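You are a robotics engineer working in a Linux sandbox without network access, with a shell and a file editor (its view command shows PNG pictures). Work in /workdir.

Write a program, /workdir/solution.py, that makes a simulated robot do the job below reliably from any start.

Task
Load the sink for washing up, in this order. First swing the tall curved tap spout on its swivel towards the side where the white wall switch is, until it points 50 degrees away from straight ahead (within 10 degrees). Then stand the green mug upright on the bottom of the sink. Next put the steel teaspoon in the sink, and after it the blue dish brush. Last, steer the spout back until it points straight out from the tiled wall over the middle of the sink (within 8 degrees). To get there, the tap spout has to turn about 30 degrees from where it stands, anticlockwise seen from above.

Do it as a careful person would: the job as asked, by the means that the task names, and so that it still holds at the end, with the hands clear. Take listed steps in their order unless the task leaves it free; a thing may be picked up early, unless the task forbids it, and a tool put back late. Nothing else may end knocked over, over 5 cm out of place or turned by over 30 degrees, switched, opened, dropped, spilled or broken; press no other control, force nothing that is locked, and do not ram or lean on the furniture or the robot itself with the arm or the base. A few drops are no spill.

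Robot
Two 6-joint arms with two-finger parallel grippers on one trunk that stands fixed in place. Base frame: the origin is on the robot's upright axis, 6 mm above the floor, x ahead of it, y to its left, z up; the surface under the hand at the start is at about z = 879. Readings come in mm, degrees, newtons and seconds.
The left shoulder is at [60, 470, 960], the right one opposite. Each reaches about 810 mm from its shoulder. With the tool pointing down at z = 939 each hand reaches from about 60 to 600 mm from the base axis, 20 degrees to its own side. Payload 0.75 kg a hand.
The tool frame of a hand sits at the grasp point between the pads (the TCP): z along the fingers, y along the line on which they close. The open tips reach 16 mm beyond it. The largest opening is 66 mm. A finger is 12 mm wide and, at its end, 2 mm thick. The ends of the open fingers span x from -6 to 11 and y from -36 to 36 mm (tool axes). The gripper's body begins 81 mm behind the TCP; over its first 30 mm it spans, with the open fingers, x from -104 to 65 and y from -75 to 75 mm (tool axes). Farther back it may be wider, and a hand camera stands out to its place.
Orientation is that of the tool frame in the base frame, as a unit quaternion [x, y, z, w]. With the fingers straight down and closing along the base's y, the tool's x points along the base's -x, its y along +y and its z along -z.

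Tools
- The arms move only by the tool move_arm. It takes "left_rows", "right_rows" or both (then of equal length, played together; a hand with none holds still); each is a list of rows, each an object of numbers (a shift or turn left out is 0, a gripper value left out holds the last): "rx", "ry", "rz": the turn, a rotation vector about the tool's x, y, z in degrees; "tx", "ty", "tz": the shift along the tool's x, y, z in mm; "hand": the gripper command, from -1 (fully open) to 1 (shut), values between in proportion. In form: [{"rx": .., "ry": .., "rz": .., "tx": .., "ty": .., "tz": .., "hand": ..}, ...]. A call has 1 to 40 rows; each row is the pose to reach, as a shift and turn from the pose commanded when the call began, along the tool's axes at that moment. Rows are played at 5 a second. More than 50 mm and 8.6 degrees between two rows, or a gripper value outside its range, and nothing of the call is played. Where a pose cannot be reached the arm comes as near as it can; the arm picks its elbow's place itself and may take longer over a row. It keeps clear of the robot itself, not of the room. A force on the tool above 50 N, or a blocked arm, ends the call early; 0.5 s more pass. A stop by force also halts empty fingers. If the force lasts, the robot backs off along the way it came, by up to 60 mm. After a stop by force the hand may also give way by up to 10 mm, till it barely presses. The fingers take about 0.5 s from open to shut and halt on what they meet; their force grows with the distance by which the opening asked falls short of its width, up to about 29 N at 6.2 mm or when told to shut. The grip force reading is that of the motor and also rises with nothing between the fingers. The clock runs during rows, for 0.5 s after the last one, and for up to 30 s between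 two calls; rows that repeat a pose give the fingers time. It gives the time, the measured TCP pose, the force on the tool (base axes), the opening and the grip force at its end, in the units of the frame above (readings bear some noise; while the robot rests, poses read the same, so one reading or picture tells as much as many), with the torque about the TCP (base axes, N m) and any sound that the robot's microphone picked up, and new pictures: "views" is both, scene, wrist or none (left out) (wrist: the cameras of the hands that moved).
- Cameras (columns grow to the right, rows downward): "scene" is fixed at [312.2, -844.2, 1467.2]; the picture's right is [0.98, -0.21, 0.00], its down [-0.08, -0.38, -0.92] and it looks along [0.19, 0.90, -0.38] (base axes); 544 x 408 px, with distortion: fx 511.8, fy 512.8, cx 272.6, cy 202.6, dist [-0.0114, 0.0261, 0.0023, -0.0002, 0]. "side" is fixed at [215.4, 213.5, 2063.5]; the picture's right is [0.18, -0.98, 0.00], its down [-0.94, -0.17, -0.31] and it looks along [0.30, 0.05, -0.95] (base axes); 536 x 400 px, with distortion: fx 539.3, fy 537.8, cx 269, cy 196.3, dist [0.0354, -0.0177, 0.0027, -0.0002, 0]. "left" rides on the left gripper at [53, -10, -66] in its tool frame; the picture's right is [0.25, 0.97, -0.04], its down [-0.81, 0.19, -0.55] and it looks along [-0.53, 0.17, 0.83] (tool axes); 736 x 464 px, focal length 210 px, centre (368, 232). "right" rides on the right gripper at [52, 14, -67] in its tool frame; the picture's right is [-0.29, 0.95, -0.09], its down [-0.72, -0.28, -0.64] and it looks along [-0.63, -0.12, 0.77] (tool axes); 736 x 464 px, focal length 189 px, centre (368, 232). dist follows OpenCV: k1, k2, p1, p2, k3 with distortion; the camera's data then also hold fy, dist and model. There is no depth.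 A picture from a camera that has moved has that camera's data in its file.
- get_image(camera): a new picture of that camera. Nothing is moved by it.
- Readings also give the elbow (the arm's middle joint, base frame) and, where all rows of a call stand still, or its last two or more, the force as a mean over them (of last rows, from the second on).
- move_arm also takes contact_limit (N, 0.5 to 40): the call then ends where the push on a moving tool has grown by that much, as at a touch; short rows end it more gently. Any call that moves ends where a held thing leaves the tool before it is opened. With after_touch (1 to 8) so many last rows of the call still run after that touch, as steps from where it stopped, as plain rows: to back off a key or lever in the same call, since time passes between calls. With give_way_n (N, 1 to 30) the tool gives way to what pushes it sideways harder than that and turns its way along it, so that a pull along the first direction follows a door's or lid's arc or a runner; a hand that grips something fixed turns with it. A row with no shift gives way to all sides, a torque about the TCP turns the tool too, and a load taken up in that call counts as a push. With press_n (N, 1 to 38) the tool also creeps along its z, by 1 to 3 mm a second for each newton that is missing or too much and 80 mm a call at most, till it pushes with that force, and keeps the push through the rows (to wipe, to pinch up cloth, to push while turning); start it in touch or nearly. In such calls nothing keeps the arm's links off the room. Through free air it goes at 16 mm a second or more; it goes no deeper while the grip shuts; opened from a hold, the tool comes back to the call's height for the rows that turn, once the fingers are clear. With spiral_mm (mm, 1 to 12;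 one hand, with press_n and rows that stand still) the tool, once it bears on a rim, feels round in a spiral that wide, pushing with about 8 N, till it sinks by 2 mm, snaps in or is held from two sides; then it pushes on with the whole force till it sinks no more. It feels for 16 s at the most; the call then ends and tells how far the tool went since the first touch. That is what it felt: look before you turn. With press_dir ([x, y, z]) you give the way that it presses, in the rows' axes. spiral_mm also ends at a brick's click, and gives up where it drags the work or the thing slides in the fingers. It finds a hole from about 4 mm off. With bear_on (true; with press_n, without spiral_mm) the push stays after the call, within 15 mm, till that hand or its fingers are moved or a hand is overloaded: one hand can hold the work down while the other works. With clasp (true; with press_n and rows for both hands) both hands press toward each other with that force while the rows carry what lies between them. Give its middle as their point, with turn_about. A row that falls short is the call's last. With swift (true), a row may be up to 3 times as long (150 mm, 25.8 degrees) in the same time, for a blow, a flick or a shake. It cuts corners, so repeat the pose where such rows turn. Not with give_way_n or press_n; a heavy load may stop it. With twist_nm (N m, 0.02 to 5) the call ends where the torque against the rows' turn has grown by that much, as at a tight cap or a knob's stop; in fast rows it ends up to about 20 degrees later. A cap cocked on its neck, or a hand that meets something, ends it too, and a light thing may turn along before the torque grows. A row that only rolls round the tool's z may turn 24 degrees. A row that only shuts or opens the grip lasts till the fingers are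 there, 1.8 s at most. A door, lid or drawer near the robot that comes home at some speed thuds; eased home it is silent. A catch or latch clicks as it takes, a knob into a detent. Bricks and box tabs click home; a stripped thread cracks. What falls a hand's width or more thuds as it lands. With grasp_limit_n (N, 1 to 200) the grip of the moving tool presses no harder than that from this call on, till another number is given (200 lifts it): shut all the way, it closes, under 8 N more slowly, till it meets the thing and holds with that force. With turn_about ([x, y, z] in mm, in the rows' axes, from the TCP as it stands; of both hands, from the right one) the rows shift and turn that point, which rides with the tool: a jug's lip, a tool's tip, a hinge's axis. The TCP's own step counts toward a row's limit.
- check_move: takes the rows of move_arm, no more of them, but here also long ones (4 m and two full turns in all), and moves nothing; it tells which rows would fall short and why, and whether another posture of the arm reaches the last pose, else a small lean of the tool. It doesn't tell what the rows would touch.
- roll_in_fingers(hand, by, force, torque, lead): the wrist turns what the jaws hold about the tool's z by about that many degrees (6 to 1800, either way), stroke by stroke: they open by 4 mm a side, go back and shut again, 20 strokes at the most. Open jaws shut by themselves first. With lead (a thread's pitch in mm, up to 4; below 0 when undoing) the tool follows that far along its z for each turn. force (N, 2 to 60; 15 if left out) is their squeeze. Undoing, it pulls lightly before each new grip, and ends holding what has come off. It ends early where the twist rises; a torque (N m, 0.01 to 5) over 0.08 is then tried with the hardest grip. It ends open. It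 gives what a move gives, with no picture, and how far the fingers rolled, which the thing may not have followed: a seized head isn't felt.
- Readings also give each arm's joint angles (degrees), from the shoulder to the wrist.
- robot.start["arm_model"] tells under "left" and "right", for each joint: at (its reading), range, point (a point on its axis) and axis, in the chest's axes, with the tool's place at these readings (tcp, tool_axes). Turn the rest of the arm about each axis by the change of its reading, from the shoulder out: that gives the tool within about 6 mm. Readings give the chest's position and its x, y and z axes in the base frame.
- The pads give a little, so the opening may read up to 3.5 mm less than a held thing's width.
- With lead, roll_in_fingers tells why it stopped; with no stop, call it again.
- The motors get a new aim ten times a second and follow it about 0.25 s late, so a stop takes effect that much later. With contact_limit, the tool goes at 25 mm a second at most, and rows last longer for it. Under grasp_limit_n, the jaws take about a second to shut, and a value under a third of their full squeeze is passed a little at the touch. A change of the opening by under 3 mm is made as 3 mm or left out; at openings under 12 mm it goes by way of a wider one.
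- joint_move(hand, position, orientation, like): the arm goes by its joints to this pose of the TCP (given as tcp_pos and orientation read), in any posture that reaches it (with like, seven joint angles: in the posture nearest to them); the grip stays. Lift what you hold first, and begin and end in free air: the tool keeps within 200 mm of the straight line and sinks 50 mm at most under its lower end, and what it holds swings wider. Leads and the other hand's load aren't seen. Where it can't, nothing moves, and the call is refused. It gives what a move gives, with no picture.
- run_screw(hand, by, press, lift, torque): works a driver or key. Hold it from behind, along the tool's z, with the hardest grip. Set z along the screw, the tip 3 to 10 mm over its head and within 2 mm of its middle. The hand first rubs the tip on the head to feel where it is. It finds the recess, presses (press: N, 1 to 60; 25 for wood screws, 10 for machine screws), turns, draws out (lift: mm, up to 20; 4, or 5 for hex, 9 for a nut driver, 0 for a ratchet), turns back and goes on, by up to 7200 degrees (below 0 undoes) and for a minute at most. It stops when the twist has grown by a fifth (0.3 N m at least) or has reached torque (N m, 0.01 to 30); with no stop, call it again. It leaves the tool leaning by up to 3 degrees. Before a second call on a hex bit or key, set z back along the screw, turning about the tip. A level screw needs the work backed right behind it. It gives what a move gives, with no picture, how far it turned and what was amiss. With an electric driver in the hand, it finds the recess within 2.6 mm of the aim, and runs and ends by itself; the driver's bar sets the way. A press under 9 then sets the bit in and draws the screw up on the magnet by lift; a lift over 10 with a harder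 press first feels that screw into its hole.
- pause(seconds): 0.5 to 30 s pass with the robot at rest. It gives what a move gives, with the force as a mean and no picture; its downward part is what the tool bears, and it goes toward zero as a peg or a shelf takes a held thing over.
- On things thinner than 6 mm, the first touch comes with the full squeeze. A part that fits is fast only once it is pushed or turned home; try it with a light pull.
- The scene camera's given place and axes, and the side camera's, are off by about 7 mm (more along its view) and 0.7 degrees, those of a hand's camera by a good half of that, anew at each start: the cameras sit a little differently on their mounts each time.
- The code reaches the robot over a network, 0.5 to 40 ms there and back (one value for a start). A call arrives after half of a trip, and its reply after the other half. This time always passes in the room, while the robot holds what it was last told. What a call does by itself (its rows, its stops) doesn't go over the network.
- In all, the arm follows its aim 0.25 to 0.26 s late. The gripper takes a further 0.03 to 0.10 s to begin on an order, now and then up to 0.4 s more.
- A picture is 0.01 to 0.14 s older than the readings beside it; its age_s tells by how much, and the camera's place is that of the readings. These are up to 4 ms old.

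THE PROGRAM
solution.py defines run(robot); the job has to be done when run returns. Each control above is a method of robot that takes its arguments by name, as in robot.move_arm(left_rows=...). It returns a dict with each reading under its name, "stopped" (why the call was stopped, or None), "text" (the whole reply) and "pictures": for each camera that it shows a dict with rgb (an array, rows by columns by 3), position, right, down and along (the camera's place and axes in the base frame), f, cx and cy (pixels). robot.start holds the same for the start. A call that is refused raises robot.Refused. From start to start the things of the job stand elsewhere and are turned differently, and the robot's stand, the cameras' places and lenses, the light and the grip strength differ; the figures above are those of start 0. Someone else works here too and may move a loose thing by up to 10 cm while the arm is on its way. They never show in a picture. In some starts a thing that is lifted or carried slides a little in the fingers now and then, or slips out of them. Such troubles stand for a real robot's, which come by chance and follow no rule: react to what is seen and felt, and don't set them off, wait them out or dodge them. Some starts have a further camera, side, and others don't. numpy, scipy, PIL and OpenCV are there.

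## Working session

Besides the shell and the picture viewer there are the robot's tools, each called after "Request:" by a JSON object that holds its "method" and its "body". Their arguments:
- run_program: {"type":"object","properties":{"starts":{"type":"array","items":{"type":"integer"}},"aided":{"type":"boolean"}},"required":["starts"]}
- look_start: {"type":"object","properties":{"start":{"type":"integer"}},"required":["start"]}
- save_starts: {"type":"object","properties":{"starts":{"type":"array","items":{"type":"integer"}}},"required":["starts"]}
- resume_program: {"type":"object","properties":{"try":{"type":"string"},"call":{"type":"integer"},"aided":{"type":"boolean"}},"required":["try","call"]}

Start 0 reads:
t: 0.0
left_tcp_pos: [258.7, 329.4, 1221.2]
left_orientation: [0.0, 1.0, 0.003, -0.003]
left_force: [0.5, -0.2, -0.2]
left_wrist_torque: [0.0, 0.01, 0.03]
left_gripper_width: 65.9
left_grasp_force: 0.1
left_joint angles: [35.3, -13.4, 0.0, 72.2, 0.0, 121.7, 35.3]
left_elbow: [51.2, 477.0, 1265.8]
right_tcp_pos: [299.9, -470.2, 1157.2]
right_orientation: [0.002, 1.0, -0.001, -0.005]
right_force: [1.2, 0.2, -0.5]
right_wrist_torque: [-0.04, -0.05, -0.03]
right_gripper_width: 65.9
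right_grasp_force: 0.0
right_joint angles: [0.0, -19.3, 0.0, 91.0, -0.1, 108.9, 0.1]
right_elbow: [17.0, -470.0, 1263.0]
chest position: [-0.0, -0.0, 959.9]
chest axes: [[1.0, 0.0, 0.0], [0.0, 1.0, 0.0], [0.0, 0.0, 1.0]]
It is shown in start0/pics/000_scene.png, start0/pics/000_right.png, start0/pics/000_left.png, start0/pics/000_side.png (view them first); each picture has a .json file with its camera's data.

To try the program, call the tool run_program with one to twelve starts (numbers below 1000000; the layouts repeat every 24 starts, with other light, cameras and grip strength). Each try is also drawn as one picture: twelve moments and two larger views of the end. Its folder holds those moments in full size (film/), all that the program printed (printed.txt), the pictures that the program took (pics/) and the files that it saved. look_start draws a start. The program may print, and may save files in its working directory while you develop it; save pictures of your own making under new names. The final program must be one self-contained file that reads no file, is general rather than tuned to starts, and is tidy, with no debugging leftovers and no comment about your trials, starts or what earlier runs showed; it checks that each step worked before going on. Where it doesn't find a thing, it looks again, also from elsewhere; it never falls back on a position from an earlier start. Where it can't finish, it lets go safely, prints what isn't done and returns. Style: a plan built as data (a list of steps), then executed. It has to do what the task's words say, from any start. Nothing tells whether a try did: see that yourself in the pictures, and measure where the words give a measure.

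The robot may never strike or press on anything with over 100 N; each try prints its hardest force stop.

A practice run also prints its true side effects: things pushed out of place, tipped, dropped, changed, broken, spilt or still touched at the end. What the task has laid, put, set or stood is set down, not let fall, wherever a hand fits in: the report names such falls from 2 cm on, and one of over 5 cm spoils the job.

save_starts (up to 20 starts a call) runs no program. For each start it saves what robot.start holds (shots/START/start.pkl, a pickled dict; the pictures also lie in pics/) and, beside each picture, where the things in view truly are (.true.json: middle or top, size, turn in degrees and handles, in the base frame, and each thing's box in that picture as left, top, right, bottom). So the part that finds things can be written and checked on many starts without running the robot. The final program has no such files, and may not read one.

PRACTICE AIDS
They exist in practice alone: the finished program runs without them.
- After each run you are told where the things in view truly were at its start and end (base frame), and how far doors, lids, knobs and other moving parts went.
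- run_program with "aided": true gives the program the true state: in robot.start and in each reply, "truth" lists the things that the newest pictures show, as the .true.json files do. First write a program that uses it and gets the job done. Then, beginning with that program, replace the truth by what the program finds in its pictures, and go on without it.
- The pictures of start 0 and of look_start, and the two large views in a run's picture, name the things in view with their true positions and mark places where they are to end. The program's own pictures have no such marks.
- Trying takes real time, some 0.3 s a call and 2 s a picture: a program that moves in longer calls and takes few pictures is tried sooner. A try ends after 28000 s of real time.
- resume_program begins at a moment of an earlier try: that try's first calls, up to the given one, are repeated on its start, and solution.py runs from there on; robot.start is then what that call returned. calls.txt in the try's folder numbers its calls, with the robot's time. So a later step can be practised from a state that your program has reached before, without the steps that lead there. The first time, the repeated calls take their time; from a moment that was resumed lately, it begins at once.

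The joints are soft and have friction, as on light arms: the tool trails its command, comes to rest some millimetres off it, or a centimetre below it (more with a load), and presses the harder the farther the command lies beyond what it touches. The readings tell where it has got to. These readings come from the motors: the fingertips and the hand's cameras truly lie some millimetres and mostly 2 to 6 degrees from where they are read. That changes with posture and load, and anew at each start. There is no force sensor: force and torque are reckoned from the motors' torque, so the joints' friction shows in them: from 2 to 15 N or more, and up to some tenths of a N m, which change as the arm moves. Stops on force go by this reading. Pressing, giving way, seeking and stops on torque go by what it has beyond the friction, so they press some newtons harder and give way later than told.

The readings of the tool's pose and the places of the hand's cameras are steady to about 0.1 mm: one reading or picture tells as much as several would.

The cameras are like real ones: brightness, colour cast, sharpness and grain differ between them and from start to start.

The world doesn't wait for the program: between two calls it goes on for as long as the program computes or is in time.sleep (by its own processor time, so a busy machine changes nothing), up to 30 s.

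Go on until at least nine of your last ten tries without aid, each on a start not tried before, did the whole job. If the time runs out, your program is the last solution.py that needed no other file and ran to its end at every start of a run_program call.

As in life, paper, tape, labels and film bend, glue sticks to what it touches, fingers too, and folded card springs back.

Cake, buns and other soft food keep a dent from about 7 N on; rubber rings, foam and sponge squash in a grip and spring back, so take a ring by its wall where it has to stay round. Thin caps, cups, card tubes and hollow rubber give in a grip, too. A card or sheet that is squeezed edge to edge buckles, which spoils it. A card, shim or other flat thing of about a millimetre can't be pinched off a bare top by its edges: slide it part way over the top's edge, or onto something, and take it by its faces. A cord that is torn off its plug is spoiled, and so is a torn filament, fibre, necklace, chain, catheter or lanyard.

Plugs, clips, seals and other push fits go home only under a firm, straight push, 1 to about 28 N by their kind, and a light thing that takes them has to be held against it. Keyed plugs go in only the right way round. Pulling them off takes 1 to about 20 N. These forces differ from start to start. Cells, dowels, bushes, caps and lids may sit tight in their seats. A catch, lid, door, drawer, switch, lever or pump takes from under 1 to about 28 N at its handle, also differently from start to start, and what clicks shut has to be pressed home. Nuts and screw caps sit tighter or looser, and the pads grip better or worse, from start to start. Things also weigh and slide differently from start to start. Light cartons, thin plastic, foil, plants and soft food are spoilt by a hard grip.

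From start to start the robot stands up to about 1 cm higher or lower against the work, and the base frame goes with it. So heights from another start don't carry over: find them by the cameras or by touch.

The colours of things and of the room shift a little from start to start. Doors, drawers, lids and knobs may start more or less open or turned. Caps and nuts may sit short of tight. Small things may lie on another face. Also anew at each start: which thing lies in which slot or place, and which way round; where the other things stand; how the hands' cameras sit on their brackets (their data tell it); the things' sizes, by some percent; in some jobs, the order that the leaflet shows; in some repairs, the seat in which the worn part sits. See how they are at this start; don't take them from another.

```bash
cd /workdir; ls -laR . | head -50; cat start0/pics/*.json; nproc; free -g; python3 -c "import cv2, scipy, numpy; print(cv2.__version__, scipy.__version__, numpy.__version__)"
```

```text
.:
total 16
drwxr-xr-x  4 agent agent 4096 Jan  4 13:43 .
drwxr-xr-x 22 root  root  4096 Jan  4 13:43 ..
drwxr-xr-x  2 agent agent 4096 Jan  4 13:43 pics
drwxr-xr-x  3 agent agent 4096 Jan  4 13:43 start0

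./pics:
total 8
drwxr-xr-x 2 agent agent 4096 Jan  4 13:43 .
drwxr-xr-x 4 agent agent 4096 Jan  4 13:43 ..

./start0:
total 12
drwxr-xr-x 3 agent agent 4096 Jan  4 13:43 .
drwxr-xr-x 4 agent agent 4096 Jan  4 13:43 ..
drwxr-xr-x 2 agent agent 4096 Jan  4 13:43 pics

./start0/pics:
total 1512
drwxr-xr-x 2 agent agent   4096 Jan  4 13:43 .
drwxr-xr-x 3 agent agent   4096 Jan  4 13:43 ..
-rw-r--r-- 1 agent agent    196 Jan  1  1970 000_left.json
-rw-r--r-- 1 agent agent 422047 Jan  1  1970 000_left.png
-rw-r--r-- 1 agent agent    196 Jan  1  1970 000_right.json
-rw-r--r-- 1 agent agent 458991 Jan  1  1970 000_right.png
-rw-r--r-- 1 agent agent    276 Jan  1  1970 000_scene.json
-rw-r--r-- 1 agent agent 310329 Jan  1  1970 000_scene.png
-rw-r--r-- 1 agent agent    273 Jan  1  1970 000_side.json
-rw-r--r-- 1 agent agent 320119 Jan  1  1970 000_side.png
{"position": [206.2, 318.5, 1288.8], "right": [-0.2475, 0.9678, 0.0475], "down": [0.8168, 0.1821, 0.5473], "along": [0.5211, 0.1743, -0.8356], "f": 210.5, "cx": 368.0, "cy": 232.0, "age_s": 0.038}{"position": [249.9, -454.9, 1224.1], "right": [0.2947, 0.9521, 0.0819], "down": [0.727, -0.279, 0.6273], "along": [0.6202, -0.1253, -0.7744], "f": 189.3, "cx": 368.0, "cy": 232.0, "age_s": 0.023}{"position": [312.2, -844.2, 1467.2], "right": [0.9782, -0.2078, 0.0], "down": [-0.0797, -0.3753, -0.9235], "along": [0.1919, 0.9033, -0.3836], "f": 511.8, "cx": 272.6, "cy": 202.6, "fy": 512.8, "dist": [-0.0114, 0.0261, 0.0023, -0.0002, 0], "model": "radial", "age_s": 0.085}{"position": [215.4, 213.5, 2063.5], "right": [0.1761, -0.9844, 0.0], "down": [-0.937, -0.1676, -0.3065], "along": [0.3017, 0.054, -0.9519], "f": 539.3, "cx": 269.0, "cy": 196.3, "fy": 537.8, "dist": [0.0354, -0.0177, 0.0027, -0.0002, 0], "model": "radial", "age_s": 0.071}2
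               total        used        free      shared  buff/cache   available
Mem:               3           0           3           0           0           3
Swap:              0           0           0
4.12.0 1.16.1 2.3.5
```

View /workdir/start0/pics/000_scene.png

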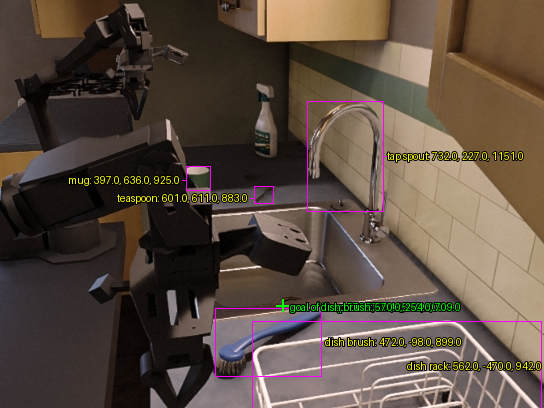

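View /workdir/start0/pics/000_right.png

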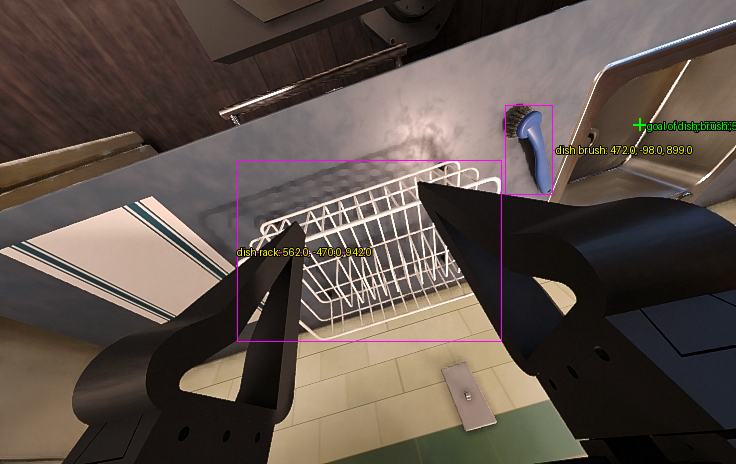

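View /workdir/start0/pics/000_left.png

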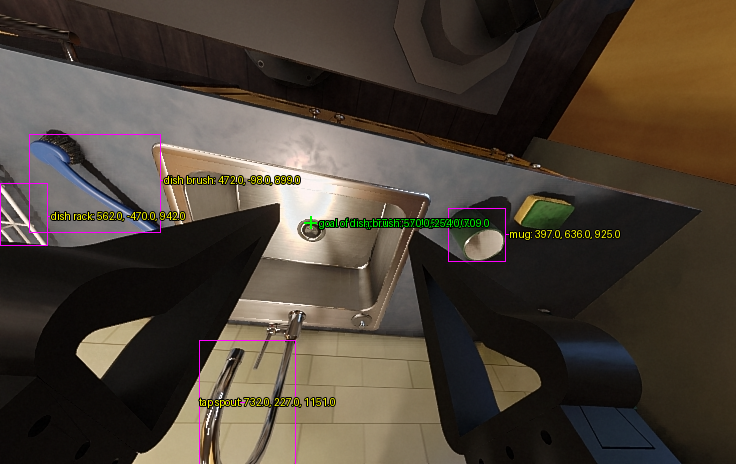

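View /workdir/start0/pics/000_side.png

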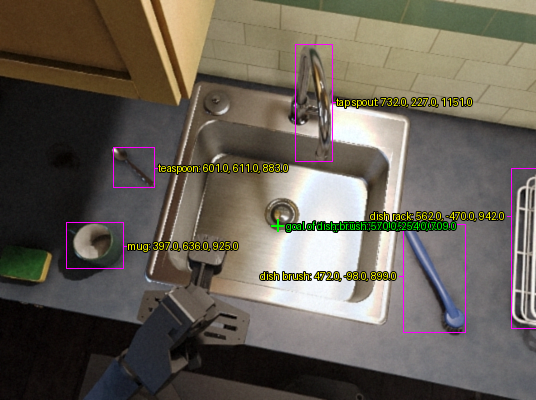

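Request:
{"method": "save_starts", "body": {"starts": [0,1,2,3,4,5,6,7,8,9,10,11,12,13,14,15,16,17,18,19]}}

```text
shots/0: start.pkl, pics/000_scene.true.json, pics/000_right.true.json, pics/000_left.true.json, pics/000_side.true.json
shots/1: start.pkl, pics/000_scene.true.json, pics/000_right.true.json, pics/000_left.true.json, pics/000_side.true.json
shots/2: start.pkl, pics/000_scene.true.json, pics/000_right.true.json, pics/000_left.true.json, pics/000_side.true.json
shots/3: start.pkl, pics/000_scene.true.json, pics/000_right.true.json, pics/000_left.true.json, pics/000_side.true.json
shots/4: start.pkl, pics/000_scene.true.json, pics/000_right.true.json, pics/000_left.true.json, pics/000_side.true.json
shots/5: start.pkl, pics/000_scene.true.json, pics/000_right.true.json, pics/000_left.true.json, pics/000_side.true.json
shots/6: start.pkl, pics/000_scene.true.json, pics/000_right.true.json, pics/000_left.true.json, pics/000_side.true.json
shots/7: start.pkl, pics/000_scene.true.json, pics/000_right.true.json, pics/000_left.true.json, pics/000_side.true.json
shots/8: start.pkl, pics/000_scene.true.json, pics/000_right.true.json, pics/000_left.true.json, pics/000_side.true.json
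shots/9: start.pkl, pics/000_scene.true.json, pics/000_right.true.json, pics/000_left.true.json, pics/000_side.true.json
shots/10: start.pkl, pics/000_scene.true.json, pics/000_right.true.json, pics/000_left.true.json, pics/000_side.true.json
shots/11: start.pkl, pics/000_scene.true.json, pics/000_right.true.json, pics/000_left.true.json, pics/000_side.true.json
shots/12: start.pkl, pics/000_scene.true.json, pics/000_right.true.json, pics/000_left.true.json, pics/000_side.true.json
shots/13: start.pkl, pics/000_scene.true.json, pics/000_right.true.json, pics/000_left.true.json, pics/000_side.true.json
shots/14: start.pkl, pics/000_scene.true.json, pics/000_right.true.json, pics/000_left.true.json, pics/000_side.true.json
shots/15: start.pkl, pics/000_scene.true.json, pics/000_right.true.json, pics/000_left.true.json, pics/000_side.true.json
shots/16: start.pkl, pics/000_scene.true.json, pics/000_right.true.json, pics/000_left.true.json, pics/000_side.true.json
shots/17: start.pkl, pics/000_scene.true.json, pics/000_right.true.json, pics/000_left.true.json, pics/000_side.true.json
shots/18: start.pkl, pics/000_scene.true.json, pics/000_right.true.json, pics/000_left.true.json, pics/000_side.true.json
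shots/19: start.pkl, pics/000_scene.true.json, pics/000_right.true.json, pics/000_left.true.json, pics/000_side.true.json
```

Request:
{"method": "save_starts", "body": {"starts": [20,21,22,23,24,25,26,27,28,29,30,31,32,33,34,35,36,37,38,39]}}

```text
shots/20: start.pkl, pics/000_scene.true.json, pics/000_right.true.json, pics/000_left.true.json, pics/000_side.true.json
shots/21: start.pkl, pics/000_scene.true.json, pics/000_right.true.json, pics/000_left.true.json, pics/000_side.true.json
shots/22: start.pkl, pics/000_scene.true.json, pics/000_right.true.json, pics/000_left.true.json, pics/000_side.true.json
shots/23: start.pkl, pics/000_scene.true.json, pics/000_right.true.json, pics/000_left.true.json, pics/000_side.true.json
shots/24: start.pkl, pics/000_scene.true.json, pics/000_right.true.json, pics/000_left.true.json, pics/000_side.true.json
shots/25: start.pkl, pics/000_scene.true.json, pics/000_right.true.json, pics/000_left.true.json, pics/000_side.true.json
shots/26: start.pkl, pics/000_scene.true.json, pics/000_right.true.json, pics/000_left.true.json, pics/000_side.true.json
shots/27: start.pkl, pics/000_scene.true.json, pics/000_right.true.json, pics/000_left.true.json, pics/000_side.true.json
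shots/28: start.pkl, pics/000_scene.true.json, pics/000_right.true.json, pics/000_left.true.json, pics/000_side.true.json
shots/29: start.pkl, pics/000_scene.true.json, pics/000_right.true.json, pics/000_left.true.json, pics/000_side.true.json
shots/30: start.pkl, pics/000_scene.true.json, pics/000_right.true.json, pics/000_left.true.json, pics/000_side.true.json
shots/31: start.pkl, pics/000_scene.true.json, pics/000_right.true.json, pics/000_left.true.json, pics/000_side.true.json
shots/32: start.pkl, pics/000_scene.true.json, pics/000_right.true.json, pics/000_left.true.json, pics/000_side.true.json
shots/33: start.pkl, pics/000_scene.true.json, pics/000_right.true.json, pics/000_left.true.json, pics/000_side.true.json
shots/34: start.pkl, pics/000_scene.true.json, pics/000_right.true.json, pics/000_left.true.json, pics/000_side.true.json
shots/35: start.pkl, pics/000_scene.true.json, pics/000_right.true.json, pics/000_left.true.json, pics/000_side.true.json
shots/36: start.pkl, pics/000_scene.true.json, pics/000_right.true.json, pics/000_left.true.json, pics/000_side.true.json
shots/37: start.pkl, pics/000_scene.true.json, pics/000_right.true.json, pics/000_left.true.json, pics/000_side.true.json
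shots/38: start.pkl, pics/000_scene.true.json, pics/000_right.true.json, pics/000_left.true.json, pics/000_side.true.json
shots/39: start.pkl, pics/000_scene.true.json, pics/000_right.true.json, pics/000_left.true.json, pics/000_side.true.json
```

```bash
cd /workdir; ls shots/0 shots/0/pics; for f in shots/0/pics/*.true.json; do echo $f; cat $f; echo; done; python3 -c "
import pickle
s=pickle.load(open('shots/0/start.pkl','rb'))
for k,v in s.items():
    if k=='pictures':
        for c,p in v.items(): print(c,{a:(b if a!='rgb' else b.shape) for a,b in p.items()})
    else: print(k,v)
"
```

```text
shots/0:
pics
start.pkl

shots/0/pics:
000_left.json
000_left.png
000_left.true.json
000_right.json
000_right.png
000_right.true.json
000_scene.json
000_scene.png
000_scene.true.json
000_side.json
000_side.png
000_side.true.json
shots/0/pics/000_left.true.json
{"time_s": 0.0, "things": [{"name": "tap spout", "centre": [732.0, 227.0, 1151.0], "handles": [[627.0, 189.0, 1115.0]], "moves": "turns", "axis": [0.0, 0.0, 1.0], "pivot": [805.0, 253.0, 972.0], "now": 20.0, "shut_open": [0.0, 60.0], "box": [199, 340, 295, 464]}, {"name": "mug", "centre": [397.0, 636.0, 925.0], "size": [108.0, 90.0, 92.0], "yaw": 106.0, "tilt": 0, "foot_top_z": [879.0, 971.0], "handles": [[420.0, 689.0, 932.0]], "box": [448, 208, 505, 261]}, {"name": "sink bowl inside", "top": [570.0, 254.0, 709.0], "size": [436.0, 346.0], "yaw": -90.0}, {"name": "teaspoon", "centre": [601.0, 611.0, 883.0], "size": [28.0, 135.0, 7.0], "yaw": -33.0, "tilt": 0, "foot_top_z": [879.0, 886.0]}, {"name": "dish brush", "centre": [472.0, -98.0, 899.0], "size": [250.0, 50.0, 39.0], "yaw": -148.0, "tilt": 0, "foot_top_z": [879.0, 918.0], "handles": [[527.0, -63.0, 892.0]], "box": [29, 134, 160, 232]}, {"name": "dish rack", "centre":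 [562.0, -470.0, 942.0], "size": [420.0, 320.0, 125.0], "yaw": -90.0, "tilt": 0, "foot_top_z": [879.0, 1004.0], "box": [0, 183, 47, 245]}]}
shots/0/pics/000_right.true.json
{"time_s": 0.0, "things": [{"name": "tap spout", "centre": [732.0, 227.0, 1151.0], "handles": [[627.0, 189.0, 1115.0]], "moves": "turns", "axis": [0.0, 0.0, 1.0], "pivot": [805.0, 253.0, 972.0], "now": 20.0, "shut_open": [0.0, 60.0]}, {"name": "mug", "centre": [397.0, 636.0, 925.0], "size": [108.0, 90.0, 92.0], "yaw": 106.0, "tilt": 0, "foot_top_z": [879.0, 971.0], "handles": [[420.0, 689.0, 932.0]]}, {"name": "sink bowl inside", "top": [570.0, 254.0, 709.0], "size": [436.0, 346.0], "yaw": -90.0}, {"name": "teaspoon", "centre": [601.0, 611.0, 883.0], "size": [28.0, 135.0, 7.0], "yaw": -33.0, "tilt": 0, "foot_top_z": [879.0, 886.0]}, {"name": "dish brush", "centre": [472.0, -98.0, 899.0], "size": [250.0, 50.0, 39.0], "yaw": -148.0, "tilt": 0, "foot_top_z": [879.0, 918.0], "handles": [[527.0, -63.0, 892.0]], "box": [505, 105, 552, 194]}, {"name": "dish rack", "centre": [562.0, -470.0, 942.0], "size": [420.0, 320.0, 125.0], "yaw": -90.0, "tilt": 0, "foot_top_z": [879.0, 1004.0], "box": [237, 160, 501, 341]}]}
shots/0/pics/000_scene.true.json
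{"time_s": 0.0, "things": [{"name": "tap spout", "centre": [732.0, 227.0, 1151.0], "handles": [[627.0, 189.0, 1115.0]], "moves": "turns", "axis": [0.0, 0.0, 1.0], "pivot": [805.0, 253.0, 972.0], "now": 20.0, "shut_open": [0.0, 60.0], "box": [307, 101, 383, 211]}, {"name": "mug", "centre": [397.0, 636.0, 925.0], "size": [108.0, 90.0, 92.0], "yaw": 106.0, "tilt": 0, "foot_top_z": [879.0, 971.0], "handles": [[420.0, 689.0, 932.0]], "box": [186, 166, 210, 190]}, {"name": "sink bowl inside", "top": [570.0, 254.0, 709.0], "size": [436.0, 346.0], "yaw": -90.0}, {"name": "teaspoon", "centre": [601.0, 611.0, 883.0], "size": [28.0, 135.0, 7.0], "yaw": -33.0, "tilt": 0, "foot_top_z": [879.0, 886.0], "box": [254, 186, 273, 203]}, {"name": "dish brush", "centre": [472.0, -98.0, 899.0], "size": [250.0, 50.0, 39.0], "yaw": -148.0, "tilt": 0, "foot_top_z": [879.0, 918.0], "handles": [[527.0, -63.0, 892.0]], "box": [215, 308, 321, 376]}, {"name": "dish rack", "centre": [562.0, -470.0, 942.0], "size": [420.0, 320.0, 125.0], "yaw": -90.0, "tilt": 0, "foot_top_z": [879.0, 1004.0], "box": [252, 321, 541, 411]}]}
shots/0/pics/000_side.true.json
{"time_s": 0.0, "things": [{"name": "tap spout", "centre": [732.0, 227.0, 1151.0], "handles": [[627.0, 189.0, 1115.0]], "moves": "turns", "axis": [0.0, 0.0, 1.0], "pivot": [805.0, 253.0, 972.0], "now": 20.0, "shut_open": [0.0, 60.0], "box": [295, 44, 332, 161]}, {"name": "mug", "centre": [397.0, 636.0, 925.0], "size": [108.0, 90.0, 92.0], "yaw": 106.0, "tilt": 0, "foot_top_z": [879.0, 971.0], "handles": [[420.0, 689.0, 932.0]], "box": [66, 222, 123, 268]}, {"name": "sink bowl inside", "top": [570.0, 254.0, 709.0], "size": [436.0, 346.0], "yaw": -90.0}, {"name": "teaspoon", "centre": [601.0, 611.0, 883.0], "size": [28.0, 135.0, 7.0], "yaw": -33.0, "tilt":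 0, "foot_top_z": [879.0, 886.0], "box": [113, 147, 154, 187]}, {"name": "dish brush", "centre": [472.0, -98.0, 899.0], "size": [250.0, 50.0, 39.0], "yaw": -148.0, "tilt": 0, "foot_top_z": [879.0, 918.0], "handles": [[527.0, -63.0, 892.0]], "box": [403, 224, 465, 332]}, {"name": "dish rack", "centre": [562.0, -470.0, 942.0], "size": [420.0, 320.0, 125.0], "yaw": -90.0, "tilt": 0, "foot_top_z": [879.0, 1004.0], "box": [511, 168, 548, 328]}]}
stopped None
text t: 0.0
left_tcp_pos: [258.7, 329.4, 1221.2]
left_orientation: [0.0, 1.0, 0.003, -0.003]
left_force: [0.5, -0.2, -0.2]
left_wrist_torque: [0.0, 0.01, 0.03]
left_gripper_width: 65.9
left_grasp_force: 0.1
left_joint angles: [35.3, -13.4, 0.0, 72.2, 0.0, 121.7, 35.3]
left_elbow: [51.2, 477.0, 1265.8]
right_tcp_pos: [299.9, -470.2, 1157.2]
right_orientation: [0.002, 1.0, -0.001, -0.005]
right_force: [1.2, 0.2, -0.5]
right_wrist_torque: [-0.04, -0.05, -0.03]
right_gripper_width: 65.9
right_grasp_force: 0.0
right_joint angles: [0.0, -19.3, 0.0, 91.0, -0.1, 108.9, 0.1]
right_elbow: [17.0, -470.0, 1263.0]
chest position: [-0.0, -0.0, 959.9]
chest axes: [[1.0, 0.0, 0.0], [0.0, 1.0, 0.0], [0.0, 0.0, 1.0]]
t 0.0
left_tcp_pos [258.7, 329.4, 1221.2]
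left_orientation [0.0, 1.0, 0.003, -0.003]
left_force [0.5, -0.2, -0.2]
left_wrist_torque [0.0, 0.01, 0.03]
left_gripper_width 65.9
left_grasp_force 0.1
left_joint angles [35.3, -13.4, 0.0, 72.2, 0.0, 121.7, 35.3]
left_elbow [51.2, 477.0, 1265.8]
right_tcp_pos [299.9, -470.2, 1157.2]
right_orientation [0.002, 1.0, -0.001, -0.005]
right_force [1.2, 0.2, -0.5]
right_wrist_torque [-0.04, -0.05, -0.03]
right_gripper_width 65.9
right_grasp_force 0.0
right_joint angles [0.0, -19.3, 0.0, 91.0, -0.1, 108.9, 0.1]
right_elbow [17.0, -470.0, 1263.0]
chest position [-0.0, -0.0, 959.9]
chest axes [[1.0, 0.0, 0.0], [0.0, 1.0, 0.0], [0.0, 0.0, 1.0]]
scene {'position': array([ 312.2, -844.2, 1467.2]), 'right': array([ 0.9782, -0.2078,  0.    ]), 'down': array([-0.0797, -0.3753, -0.9235]), 'along': array([ 0.1919,  0.9033, -0.3836]), 'f': 511.8, 'cx': 272.6, 'cy': 202.6, 'fy': 512.8, 'dist': array([-0.0114,  0.0261,  0.0023, -0.0002,  0.    ]), 'model': 'radial', 'age_s': 0.085, 'rgb': (408, 544, 3)}
right {'position': array([ 249.9, -454.9, 1224.1]), 'right': array([0.2947, 0.9521, 0.0819]), 'down': array([ 0.727 , -0.279 ,  0.6273]), 'along': array([ 0.6202, -0.1253, -0.7744]), 'f': 189.3, 'cx': 368.0, 'cy': 232.0, 'age_s': 0.023, 'rgb': (464, 736, 3)}
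left {'position': array([ 206.2,  318.5, 1288.8]), 'right': array([-0.2475,  0.9678,  0.0475]), 'down': array([0.8168, 0.1821, 0.5473]), 'along': array([ 0.5211,  0.1743, -0.8356]), 'f': 210.5, 'cx': 368.0, 'cy': 232.0, 'age_s': 0.038, 'rgb': (464, 736, 3)}
side {'position': array([ 215.4,  213.5, 2063.5]), 'right': array([ 0.1761, -0.9844,  0.    ]), 'down': array([-0.937 , -0.1676, -0.3065]), 'along': array([ 0.3017,  0.054 , -0.9519]), 'f': 539.3, 'cx': 269.0, 'cy': 196.3, 'fy': 537.8, 'dist': array([ 0.0354, -0.0177,  0.0027, -0.0002,  0.    ]), 'model': 'radial', 'age_s': 0.071, 'rgb': (400, 536, 3)}
arm_model {'left': {'at': [35.29, -13.38, 0.0, 72.17, 0.0, 121.72, 35.29], 'range': [[-175.0, 175.0], [-104.0, 70.0], [0.0, 0.0], [2.0, 178.0], [-175.0, 175.0], [-105.0, 126.0], [-175.0, 175.0]], 'point': [[60.0, 470.0, -48.0], [60.0, 470.0, 0.0], [60.0, 470.0, 0.0], [50.6, 476.6, 305.6], [190.3, 377.8, 409.3], [260.1, 328.4, 461.1], [259.3, 328.9, 356.3]], 'axis': [[0.0, 0.0, -1.0], [0.5777, 0.8162, 0.0], [0.0, 0.0, 0.0], [0.5777, 0.8162, 0.0], [-0.6981, 0.4941, -0.5181], [0.5778, 0.8162, -0.0001], [0.0073, -0.0051, 1.0]], 'slides': [False, False, False, False, False, False, False], 'tcp': [258.7, 329.4, 261.3], 'tool_axes': [[-1.0, -0.0007, 0.0065], [-0.0006, 1.0, 0.0051], [-0.0065, 0.0051, -1.0]]}, 'right': {'at': [0.04, -19.28, 0.0, 91.01, -0.1, 108.9, 0.13], 'range': [[-175.0, 175.0], [-104.0, 70.0], [0.0, 0.0], [2.0, 178.0], [-175.0, 175.0], [-105.0, 126.0], [-175.0, 175.0]], 'point': [[60.0, -470.0, -48.1], [60.0, -470.0, 0.0], [60.0, -470.0, 0.0], [17.2, -470.0, 302.8], [207.1, -469.9, 365.5], [302.1, -469.8, 396.9], [300.9, -470.0, 292.1]], 'axis': [[0.0, 0.0, 1.0], [-0.0007, 1.0, 0.0], [0.0, 0.0, 0.0], [-0.0007, 1.0, 0.0], [0.9496, 0.0006, 0.3135], [-0.0001, 1.0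, -0.0016], [-0.011, -0.0016, -0.9999]], 'slides': [False, False, False, False, False, False, False], 'tcp': [299.9, -470.2, 197.1], 'tool_axes': [[-0.9999, 0.0029, 0.0102], [0.0029, 1.0, -0.0016], [-0.0102, -0.0016, -0.9999]]}}
```

```bash
cd /workdir; cat > tab.py <<'E'
import pickle,json,sys,glob,os
for s in sorted(int(x) for x in os.listdir('shots')):
    st=pickle.load(open(f'shots/{s}/start.pkl','rb'))
    T={t['name']:t for t in json.load(open(f'shots/{s}/pics/000_scene.true.json'))['things']}
    i=lambda v:[int(x) for x in v]
    print(s,list(st['pictures']),'L',i(st['left_tcp_pos']),'R',i(st['right_tcp_pos']),'scene',i(st['pictures']['scene']['position']),'side',i(st['pictures']['side']['position']) if 'side' in st['pictures'] else None)
    for n,t in T.items():
        if n=='tap spout': print('    tap',i(t['pivot']),i(t['handles'][0]),t['now'],t['shut_open'],end='')
        elif 'top' in t: print(' sink',i(t['top']),t['size'],t['yaw'],end='')
    print()
    for n,t in T.items():
        if 'foot_top_z' in t: print('    ',n,i(t['centre']),i(t['size']),t['yaw'],t['tilt'],i(t['foot_top_z']),t.get('handles',''))
E
python3 tab.py | head -160
```

```text
0 ['scene', 'right', 'left', 'side'] L [258, 329, 1221] R [299, -470, 1157] scene [312, -844, 1467] side [215, 213, 2063]
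    tap [805, 253, 972] [627, 189, 1115] 20.0 [0.0, 60.0] sink [570, 254, 709] [436.0, 346.0] -90.0
     mug [397, 636, 925] [108, 90, 92] 106.0 0 [879, 971] [[420.0, 689.0, 932.0]]
     teaspoon [601, 611, 883] [28, 135, 7] -33.0 0 [879, 886] 
     dish brush [472, -98, 899] [250, 50, 39] -148.0 0 [879, 918] [[527.0, -63.0, 892.0]]
     dish rack [562, -470, 942] [420, 320, 125] -90.0 0 [879, 1004] 
1 ['scene', 'right', 'left', 'side'] L [300, 469, 1157] R [260, -239, 1228] scene [184, -1345, 1367] side [515, 47, 2059]
    tap [836, -200, 978] [651, -243, 1121] 20.0 [0.0, 60.0] sink [603, -172, 715] [436.0, 346.0] -97.0
     mug [395, 227, 931] [108, 90, 92] 68.0 0 [885, 977] [[445.0, 256.0, 938.0]]
     teaspoon [518, 221, 889] [28, 135, 7] 3.0 0 [885, 892] 
     dish brush [387, -504, 905] [250, 50, 39] -12.0 0 [885, 925] [[324.0, -492.0, 899.0]]
2 ['scene', 'right', 'left', 'side'] L [300, 470, 1158] R [300, -470, 1157] scene [-372, 988, 1337] side [227, 59, 1981]
    tap [771, 56, 972] [593, -11, 1115] 20.0 [0.0, 60.0] sink [536, 53, 710] [436.0, 346.0] -89.0
     mug [354, 398, 926] [108, 90, 92] 85.0 0 [880, 972] [[394.0, 439.0, 932.0]]
     teaspoon [538, 441, 883] [28, 135, 7] -156.0 0 [880, 887] 
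     dish brush [410, -333, 899] [250, 50, 39] -24.0 0 [880, 919] [[350.0, -307.0, 893.0]]
     dish rack [506, -671, 942] [420, 320, 125] -89.0 0 [880, 1005] 
3 ['scene', 'right', 'left', 'side'] L [266, 322, 1221] R [299, -470, 1157] scene [405, 1274, 1196] side [710, -191, 2081]
    tap [838, 375, 972] [668, 289, 1115] 20.0 [0.0, 60.0] sink [604, 346, 709] [436.0, 346.0] -83.0
     mug [316, 691, 925] [108, 90, 92] -16.0 0 [879, 971] [[349.0, 644.0, 932.0]]
     teaspoon [585, 703, 883] [28, 135, 7] 171.0 0 [879, 886] 
     dish brush [545, -110, 899] [250, 50, 39] -168.0 0 [879, 918] [[609.0, -96.0, 892.0]]
4 ['scene', 'right', 'left', 'side'] L [300, 470, 1157] R [289, -302, 1225] scene [218, -1210, 1395] side [302, 42, 2132]
    tap [877, -218, 976] [694, -269, 1119] 20.0 [0.0, 60.0] sink [643, -199, 713] [436.0, 346.0] -95.0
     mug [442, 137, 929] [108, 90, 92] -24.0 0 [883, 975] [[468.0, 86.0, 936.0]]
     teaspoon [656, 196, 887] [28, 135, 7] -139.0 0 [883, 890] 
     dish brush [335, -659, 903] [250, 50, 39] -88.0 0 [883, 923] [[331.0, -594.0, 896.0]]
5 ['scene', 'right', 'left', 'side'] L [300, 469, 1157] R [300, -470, 1157] scene [451, -1152, 1246] side [342, 42, 2078]
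    tap [823, -135, 968] [640, -187, 1111] 20.0 [0.0, 60.0] sink [589, -118, 706] [436.0, 346.0] -94.0
     mug [491, 202, 922] [108, 90, 92] -126.0 0 [876, 968] [[436.0, 187.0, 928.0]]
     teaspoon [697, 292, 879] [28, 135, 7] -170.0 0 [876, 883] 
     dish brush [441, -537, 895] [250, 50, 39] 92.0 0 [876, 915] [[444.0, -602.0, 889.0]]
6 ['scene', 'right', 'left', 'side'] L [300, 469, 1157] R [300, -469, 1157] scene [375, -995, 1410] side [378, 145, 2043]
    tap [807, -58, 974] [635, -139, 1118] 20.0 [0.0, 60.0] sink [573, -80, 712] [436.0, 346.0] -85.0
     mug [285, 275, 928] [108, 90, 92] 76.0 0 [882, 974] [[332.0, 310.0, 934.0]]
     teaspoon [503, 244, 885] [28, 135, 7] 139.0 0 [882, 889] 
     dish brush [409, -471, 902] [250, 50, 39] 55.0 0 [882, 921] [[373.0, -525.0, 895.0]]
     surface spray [577, 669, 1017] [111, 58, 270] -40.0 0 [882, 1152] 
7 ['scene', 'right', 'left', 'side'] L [300, 469, 1158] R [300, -470, 1158] scene [237, -999, 1236] side [355, 8, 2033]
    tap [824, -133, 968] [642, -185, 1111] 20.0 [0.0, 60.0] sink [590, -116, 705] [436.0, 346.0] -94.0
     mug [387, 211, 921] [108, 90, 92] -64.0 0 [875, 967] [[374.0, 155.0, 928.0]]
     teaspoon [610, 184, 879] [28, 135, 7] 87.0 0 [875, 882] 
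     dish brush [523, -463, 895] [250, 50, 39] 25.0 0 [875, 915] [[464.0, -491.0, 888.0]]
8 ['scene', 'right', 'left', 'side'] L [300, 469, 1157] R [300, -469, 1157] scene [480, -1070, 1240] side [118, 117, 1991]
    tap [798, -170, 988] [619, -232, 1130] 20.0 [0.0, 60.0] sink [563, -166, 725] [436.0, 346.0] -91.0
     mug [347, 214, 941] [108, 90, 92] 0.0 0 [895, 987] [[392.0, 178.0, 947.0]]
     teaspoon [532, 197, 898] [28, 135, 7] 25.0 0 [895, 902] 
     dish brush [386, -502, 915] [250, 50, 39] -151.0 0 [895, 934] [[443.0, -469.0, 908.0]]
9 ['scene', 'right', 'left', 'side'] L [299, 470, 1157] R [262, -238, 1227] scene [238, -1059, 1310] side [249, -134, 2062]
    tap [842, -202, 978] [671, -285, 1121] 20.0 [0.0, 60.0] sink [608, -226, 715] [436.0, 346.0] -84.0
     mug [344, 124, 931] [108, 90, 92] -2.0 0 [885, 977] [[388.0, 86.0, 938.0]]
     teaspoon [519, 188, 889] [28, 135, 7] 89.0 0 [885, 892] 
     dish brush [473, -579, 905] [250, 50, 39] 166.0 0 [885, 924] [[536.0, -593.0, 898.0]]
     surface spray [694, 477, 1020] [111, 58, 270] -94.0 0 [885, 1155] 
10 ['scene', 'right', 'left', 'side'] L [300, 470, 1157] R [300, -470, 1157] scene [-110, -1599, 1655] side [218, -72, 2016]
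    tap [846, -129, 969] [666, -190, 1112] 20.0 [0.0, 60.0] sink [611, -124, 707] [436.0, 346.0] -91.0
     mug [391, 217, 923] [108, 90, 92] 115.0 0 [877, 969] [[405.0, 273.0, 929.0]]
     teaspoon [524, 214, 880] [28, 135, 7] 116.0 0 [877, 884] 
     dish brush [503, -491, 896] [250, 50, 39] 146.0 0 [877, 916] [[557.0, -527.0, 890.0]]
11 ['scene', 'right', 'left', 'side'] L [300, 469, 1157] R [300, -469, 1157] scene [367, -1057, 1266] side [246, 35, 2049]
    tap [818, -92, 984] [641, -160, 1127] 20.0 [0.0, 60.0] sink [583, -95, 722] [436.0, 346.0] -89.0
     mug [334, 227, 938] [108, 90, 92] -8.0 0 [892, 984] [[374.0, 184.0, 944.0]]
     teaspoon [677, 326, 895] [28, 135, 7] 31.0 0 [892, 899] 
     dish brush [395, -528, 911] [250, 50, 39] 16.0 0 [892, 931] [[333.0, -546.0, 905.0]]
12 ['scene', 'right', 'left', 'side'] L [300, 469, 1157] R [285, -210, 1219] scene [513, -943, 1244] side [289, -53, 1977]
    tap [849, -109, 971] [679, -194, 1114] 20.0 [0.0, 60.0] sink [616, -136, 708] [436.0, 346.0] -83.0
     mug [640, 403, 1424] [108, 90, 92] -85.0 0 [1378, 1470] [[608.0, 355.0, 1431.0]]
     teaspoon [443, 302, 882] [28, 135, 7] -99.0 0 [878, 885] 
     dish brush [536, -448, 898] [250, 50, 39] 1.0 0 [878, 917] [[471.0, -449.0, 891.0]]
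     surface spray [634, 546, 1013] [111, 58, 270] -135.0 0 [878, 1148] 
13 ['scene', 'right', 'left', 'side'] L [300, 469, 1157] R [300, -470, 1157] scene [345, -954, 1445] side [206, -68, 2005]
    tap [796, -169, 978] [615, -225, 1121] 20.0 [0.0, 60.0] sink [561, -157, 715] [436.0, 346.0] -93.0
     mug [494, 203, 931] [108, 90, 92] -88.0 0 [885, 977] [[459.0, 157.0, 938.0]]
     teaspoon [646, 294, 889] [28, 135, 7] 11.0 0 [885, 892] 
     dish brush [512, -523, 905] [250, 50, 39] 177.0 0 [885, 925] [[576.0, -526.0, 898.0]]
     surface spray [669, 569, 1020] [111, 58, 270] -57.0 0 [885, 1155] 
14 ['scene', 'right', 'left', 'side'] L [262, 401, 1235] R [300, -470, 1157] scene [-623, 1222, 1517] side [550, -197, 2151]
    tap [771, 425, 985] [598, 346, 1128] 20.0 [0.0, 60.0] sink [537, 406, 722] [436.0, 346.0] -85.0
     mug [422, 711, 939] [108, 90, 92] 22.0 0 [892, 985] [[477.0, 694.0, 945.0]]
     teaspoon [549, 897, 896] [28, 135, 7] -164.0 0 [892, 899] 
     dish brush [590, 23, 912] [250, 50, 39] -112.0 0 [892, 932] [[614.0, 84.0, 906.0]]
15 ['scene', 'right', 'left', 'side'] L [300, 470, 1156] R [292, -200, 1217] scene [153, -1314, 1477] side [360, -443, 1973]
    tap [779, -105, 969] [602, -174, 1112] 20.0 [0.0, 60.0] sink [544, -111, 707] [436.0, 346.0] -89.0
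     mug [366, 189, 923] [108, 90, 92] -47.0 0 [877, 969] [[369.0, 131.0, 929.0]]
     teaspoon [594, 271, 880] [28, 135, 7] -30.0 0 [877, 884] 
     dish brush [439, -477, 897] [250, 50, 39] -62.0 1 [876, 919] [[407.0, -420.0, 892.0]]
16 ['scene', 'right', 'left', 'side'] L [265, 324, 1224] R [300, -470, 1157] scene [32, 1113, 1404] side [581, -98, 2125]
    tap [798, 367, 975] [624, 291, 1118] 20.0 [0.0, 60.0] sink [563, 353, 712] [436.0, 346.0] -86.0
     mug [408, 713, 929] [108, 90, 92] -48.0 0 [882, 975] [[411.0, 655.0, 935.0]]
     teaspoon [560, 709, 886] [28, 135, 7] -109.0 0 [882, 889] 
     dish brush [551, -19, 902] [250, 50, 39] 62.0 0 [882, 922] [[520.0, -77.0, 896.0]]
17 ['scene', 'right', 'left', 'side'] L [300, 470, 1157] R [300, -469, 1156] scene [-431, -1974, 1798] side [396, 95, 2051]
    tap [819, -124, 983] [639, -184, 1126] 20.0 [0.0, 60.0] sink [585, -118, 720] [436.0, 346.0] -92.0
     mug [490, 279, 936] [108, 90, 92] 17.0 0 [890, 982] [[544.0, 258.0, 943.0]]
     teaspoon [638, 259, 894] [28, 135, 7] 52.0 0 [890, 897] 
     dish brush [360, -469, 910] [250, 50, 39] 150.0 0 [890, 929] [[417.0, -500.0, 903.0]]
18 ['scene', 'right', 'left', 'side'] L [305, 287, 1218] R [299, -470, 1157] scene [517, 1229, 1299] side [338, 141, 2132]
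    tap [768, 284, 968] [594, 210, 1111] 20.0 [0.0, 60.0] sink [534, 272, 706] [436.0, 346.0] -87.0
     mug [312, 599, 922] [108, 90, 92] 67.0 0 [876, 968] [[364.0, 626.0, 928.0]]
     teaspoon [600, 732, 879] [28, 135, 7] -113.0 0 [876, 883] 
     dish brush [577, -139, 895] [250, 50, 39] -14.0 0 [876, 915] [[514.0, -125.0, 889.0]]
     dish rack [647, -447, 938] [420, 320, 125] -87.0 0 [876, 1001] 
19 ['scene', 'right', 'left', 'side'] L [300, 470, 1157] R [300, -469, 1157] scene [433, 946, 1266] side [246, -50, 2018]
    tap [824, -70, 977] [645, -136, 1120] 20.0 [0.0, 60.0] sink [589, -71, 714] [436.0, 346.0] -90.0
     mug [611, 263, 930] [108, 90, 92] -91.0 0 [884, 976] [[574.0, 219.0, 937.0]]
     teaspoon [651, 393, 888] [28, 135, 7] -81.0 0 [884, 891] 
     dish brush [408, -459, 904] [250, 50, 39] -33.0 0 [884, 924] [[353.0, -424.0, 898.0]]
     surface spray [651, 663, 1019] [111, 58, 270] -47.0 0 [884, 1154] 
20 ['scene', 'right', 'left', 'side'] L [299, 470, 1157] R [274, -224, 1225] scene [772, 880, 1320] side [528, 54, 2067]
    tap [795, -133, 976] [612, -184, 1119] 20.0 [0.0, 60.0] sink [561, -114, 714] [436.0, 346.0] -95.0
     mug [375, 224, 930] [108, 90, 92] 147.0 0 [884, 976] [[357.0, 279.0, 936.0]]
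     teaspoon [586, 380, 887] [28, 135, 7] 127.0 0 [884, 891] 
     dish brush [334, -470, 904] [250, 50, 39] -115.0 2 [882, 926] [[361.0, -410.0, 898.0]]
21 ['scene', 'right', 'left', 'side'] L [299, 469, 1157] R [299, -470, 1157] scene [424, 889, 1403] side [297, -76, 2031]
    tap [777, -80, 968] [596, -137, 1111] 20.0 [0.0, 60.0] sink [542, -70, 705] [436.0, 346.0] -93.0
     mug [413, 368, 921] [108, 90, 92] -109.0 0 [875, 967] [[364.0, 337.0, 928.0]]
     teaspoon [509, 248, 880] [28, 135, 7] 20.0 2 [875, 886] 
     dish brush [482, -448, 895] [250, 50, 39] 77.0 0 [875, 915] [[468.0, -511.0, 889.0]]
22 ['scene', 'right', 'left', 'side'] L [300, 469, 1157] R [296, -340, 1232] scene [265, -1434, 1603] side [63, -77, 2061]
    tap [787, -233, 982] [608, -298, 1126] 20.0 [0.0, 60.0] sink [552, -233, 720] [436.0, 346.0] -90.0
     mug [339, 103, 936] [108, 90, 92] 110.0 0 [890, 982] [[358.0, 158.0, 942.0]]
     teaspoon [560, 102, 893] [28, 135, 7] -90.0 0 [890, 897] 
     dish brush [351, -655, 910] [250, 50, 39] 166.0 0 [890, 929] [[414.0, -669.0, 903.0]]
     surface spray [665, 578, 1025] [111, 58, 270] -148.0 0 [890, 1160] 
23 ['scene', 'right', 'left', 'side'] L [300, 470, 1158] R [290, -302, 1236] scene [95, -1030, 1436] side [444, -508, 2050]
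    tap [840, -223, 987] [655, -268, 1130] 20.0 [0.0, 60.0] sink [606, -197, 724] [436.0, 346.0] -96.0
     mug [401, 190, 940] [108, 90, 92] -127.0 0 [894, 986] [[345.0, 176.0, 947.0]]
     teaspoon [613, 185, 898] [28, 135, 7] -177.0 0 [894, 901] 
     dish brush [368, -571, 914] [250, 50, 39] -151.0 0 [894, 934] [[425.0, -539.0, 908.0]]
24 ['scene', 'right', 'left', 'side'] L [275, 315, 1220] R [299, -470, 1157] scene [651, 1169, 1188] side [620, -250, 2038]
    tap [805, 253, 972] [627, 189, 1115] 20.0 [0.0, 60.0] sink [570, 254, 709] [436.0, 346.0] -90.0
     mug [397, 636, 925] [108, 90, 92] 106.0 0 [879, 971] [[420.0, 689.0, 932.0]]
     teaspoon [601, 611, 883] [28, 135, 7] -33.0 0 [879, 886] 
     dish brush [472, -98, 899] [250, 50, 39] -148.0 0 [879, 918] [[527.0, -63.0, 892.0]]
     dish rack [562, -470, 942] [420, 320, 125] -90.0 0 [879, 1004] 
25 ['scene', 'right', 'left', 'side'] L [300, 469, 1157] R [273, -225, 1227] scene [-78, -864, 1234] side [405, -10, 2057]
    tap [836, -200, 978] [651, -243, 1121] 20.0 [0.0, 60.0] sink [603, -172, 715] [436.0, 346.0] -97.0
     mug [395, 227, 931] [108, 90, 92] 68.0 0 [885, 977] [[445.0, 256.0, 938.0]]
     teaspoon [518, 221, 889] [28, 135, 7] 3.0 0 [885, 892] 
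     dish brush [387, -504, 905] [250, 50, 39] -12.0 0 [885, 925] [[324.0, -492.0, 899.0]]
26 ['scene', 'right', 'left', 'side'] L [300, 470, 1157] R [300, -470, 1157] scene [427, 963, 1297] side [293, 66, 1996]
    tap [771, 56, 972] [593, -11, 1115] 20.0 [0.0, 60.0] sink [536, 53, 710] [436.0, 346.0] -89.0
     mug [354, 398, 926] [108, 90, 92] 85.0 0 [880, 972] [[394.0, 439.0, 932.0]]
     teaspoon [538, 441, 883] [28, 135, 7] -156.0 0 [880, 887] 
     dish brush [410, -333, 899] [250, 50, 39] -24.0 0 [880, 919] [[350.0, -307.0, 893.0]]
     dish rack [506, -671, 942] [420, 320, 125] -89.0 0 [880, 1005] 
27 ['scene', 'right', 'left', 'side'] L [241, 341, 1221] R [299, -470, 1157] scene [534, -1195, 1591] side [425, 580, 2077]
    tap [838, 375, 972] [668, 289, 1115] 20.0 [0.0, 60.0] sink [604, 346, 709] [436.0, 346.0] -83.0
     mug [316, 691, 925] [108, 90, 92] -16.0 0 [879, 971] [[349.0, 644.0, 932.0]]
     teaspoon [585, 703, 883] [28, 135, 7] 171.0 0 [879, 886] 
     dish brush [545, -110, 899] [250, 50, 39] -168.0 0 [879, 918] [[609.0, -96.0, 892.0]]
28 ['scene', 'right', 'left', 'side'] L [300, 470, 1157] R [288, -303, 1224] scene [193, -1180, 1452] side [338, -194, 2161]
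    tap [877, -218, 976] [694, -269, 1119] 20.0 [0.0, 60.0] sink [643, -199, 713] [436.0, 346.0] -95.0
     mug [442, 137, 929] [108, 90, 92] -24.0 0 [883, 975] [[468.0, 86.0, 936.0]]
     teaspoon [657, 196, 887] [28, 135, 7] -139.0 0 [883, 890] 
     dish brush [335, -659, 903] [250, 50, 39] -88.0 0 [883, 923] [[331.0, -594.0, 896.0]]
29 ['scene', 'right', 'left', 'side'] L [300, 469, 1157] R [278, -219, 1217] scene [216, -1061, 1415] side [394, 99, 2076]
    tap [823, -136, 968] [640, -187, 1111] 20.0 [0.0, 60.0] sink [589, -118, 706] [436.0, 346.0] -94.0
     mug [491, 201, 922] [108, 90, 92] -126.0 0 [876, 968] [[436.0, 186.0, 928.0]]
     teaspoon [697, 291, 879] [28, 135, 7] -170.0 0 [876, 883] Exception ignored on flushing sys.stdout:
BrokenPipeError: [Errno 32] Broken pipe
```

```bash
cd /workdir; python3 tab.py | grep -E "^[0-9]" | tail -12; python3 tab.py | grep -A5 -E "^36"; mkdir -p v; cat > mont.py <<'E'
import sys,cv2,numpy as np
def mont(files,out,cols=3,w=None,labels=None):
    ims=[cv2.imread(f) if isinstance(f,str) else f for f in files]
    H=max(i.shape[0] for i in ims);W=max(i.shape[1] for i in ims)
    rows=(len(ims)+cols-1)//cols
    M=np.zeros((rows*H,cols*W,3),np.uint8)
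    for k,i in enumerate(ims):
        r,c=divmod(k,cols);M[r*H:r*H+i.shape[0],c*W:c*W+i.shape[1]]=i
        if labels: cv2.putText(M,str(labels[k]),(c*W+5,r*H+22),0,0.7,(0,255,255),2)
    if w: M=cv2.resize(M,None,fx=w/M.shape[1],fy=w/M.shape[1],interpolation=cv2.INTER_AREA)
    cv2.imwrite(out,M)
if __name__=='__main__':
    cam=sys.argv[1];ss=sys.argv[3:]
    mont([f'shots/{s}/pics/000_{cam}.png' for s in ss],'v/m.jpg',int(sys.argv[2]),labels=ss)
E
python3 mont.py side 4 1 2 3 4 5 6 7 8 9 10 11 12; cp v/m.jpg v/m1.jpg; python3 mont.py scene 4 1 2 3 4 5 6 7 8 9 10 11 12
```

```text
28 ['scene', 'right', 'left', 'side'] L [300, 470, 1157] R [288, -303, 1224] scene [193, -1180, 1452] side [338, -194, 2161]
29 ['scene', 'right', 'left', 'side'] L [300, 469, 1157] R [278, -219, 1217] scene [216, -1061, 1415] side [394, 99, 2076]
30 ['scene', 'right', 'left', 'side'] L [300, 469, 1157] R [300, -469, 1157] scene [96, -974, 1225] side [136, -81, 2003]
31 ['scene', 'right', 'left', 'side'] L [300, 469, 1158] R [300, -470, 1157] scene [111, -955, 1224] side [218, 159, 1980]
32 ['scene', 'right', 'left', 'side'] L [300, 469, 1157] R [300, -469, 1157] scene [425, -1063, 1263] side [316, 190, 2032]
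33 ['scene', 'right', 'left', 'side'] L [300, 470, 1157] R [304, -287, 1227] scene [14, -908, 1453] side [365, -148, 2087]
34 ['scene', 'right', 'left', 'side'] L [300, 470, 1157] R [273, -225, 1218] scene [258, -1019, 1287] side [234, -111, 2019]
35 ['scene', 'right', 'left', 'side'] L [300, 469, 1157] R [299, -469, 1157] scene [55, -975, 1194] side [304, 49, 2060]
36 ['scene', 'right', 'left', 'side'] L [300, 469, 1157] R [300, -470, 1157] scene [363, -911, 1331] side [214, 40, 1961]
37 ['scene', 'right', 'left', 'side'] L [300, 469, 1157] R [300, -470, 1157] scene [93, -937, 1258] side [326, 90, 2025]
38 ['scene', 'right', 'left', 'side'] L [262, 326, 1235] R [300, -469, 1157] scene [-1025, 1194, 1835] side [317, 8, 2205]
39 ['scene', 'right', 'left', 'side'] L [300, 470, 1157] R [278, -219, 1218] scene [396, -1391, 1359] side [254, 131, 2007]
36 ['scene', 'right', 'left', 'side'] L [300, 469, 1157] R [300, -470, 1157] scene [363, -911, 1331] side [214, 40, 1961]
    tap [849, -108, 971] [679, -194, 1114] 20.0 [0.0, 60.0] sink [616, -136, 708] [436.0, 346.0] -83.0
     mug [313, 191, 924] [108, 90, 92] -62.0 0 [878, 970] [[302.0, 135.0, 931.0]]
     teaspoon [443, 302, 882] [28, 135, 7] -99.0 0 [878, 885] 
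     dish brush [536, -447, 898] [250, 50, 39] 1.0 0 [878, 917] [[472.0, -449.0, 891.0]]
     surface spray [634, 546, 1013] [111, 58, 270] -135.0 0 [878, 1148] 
```

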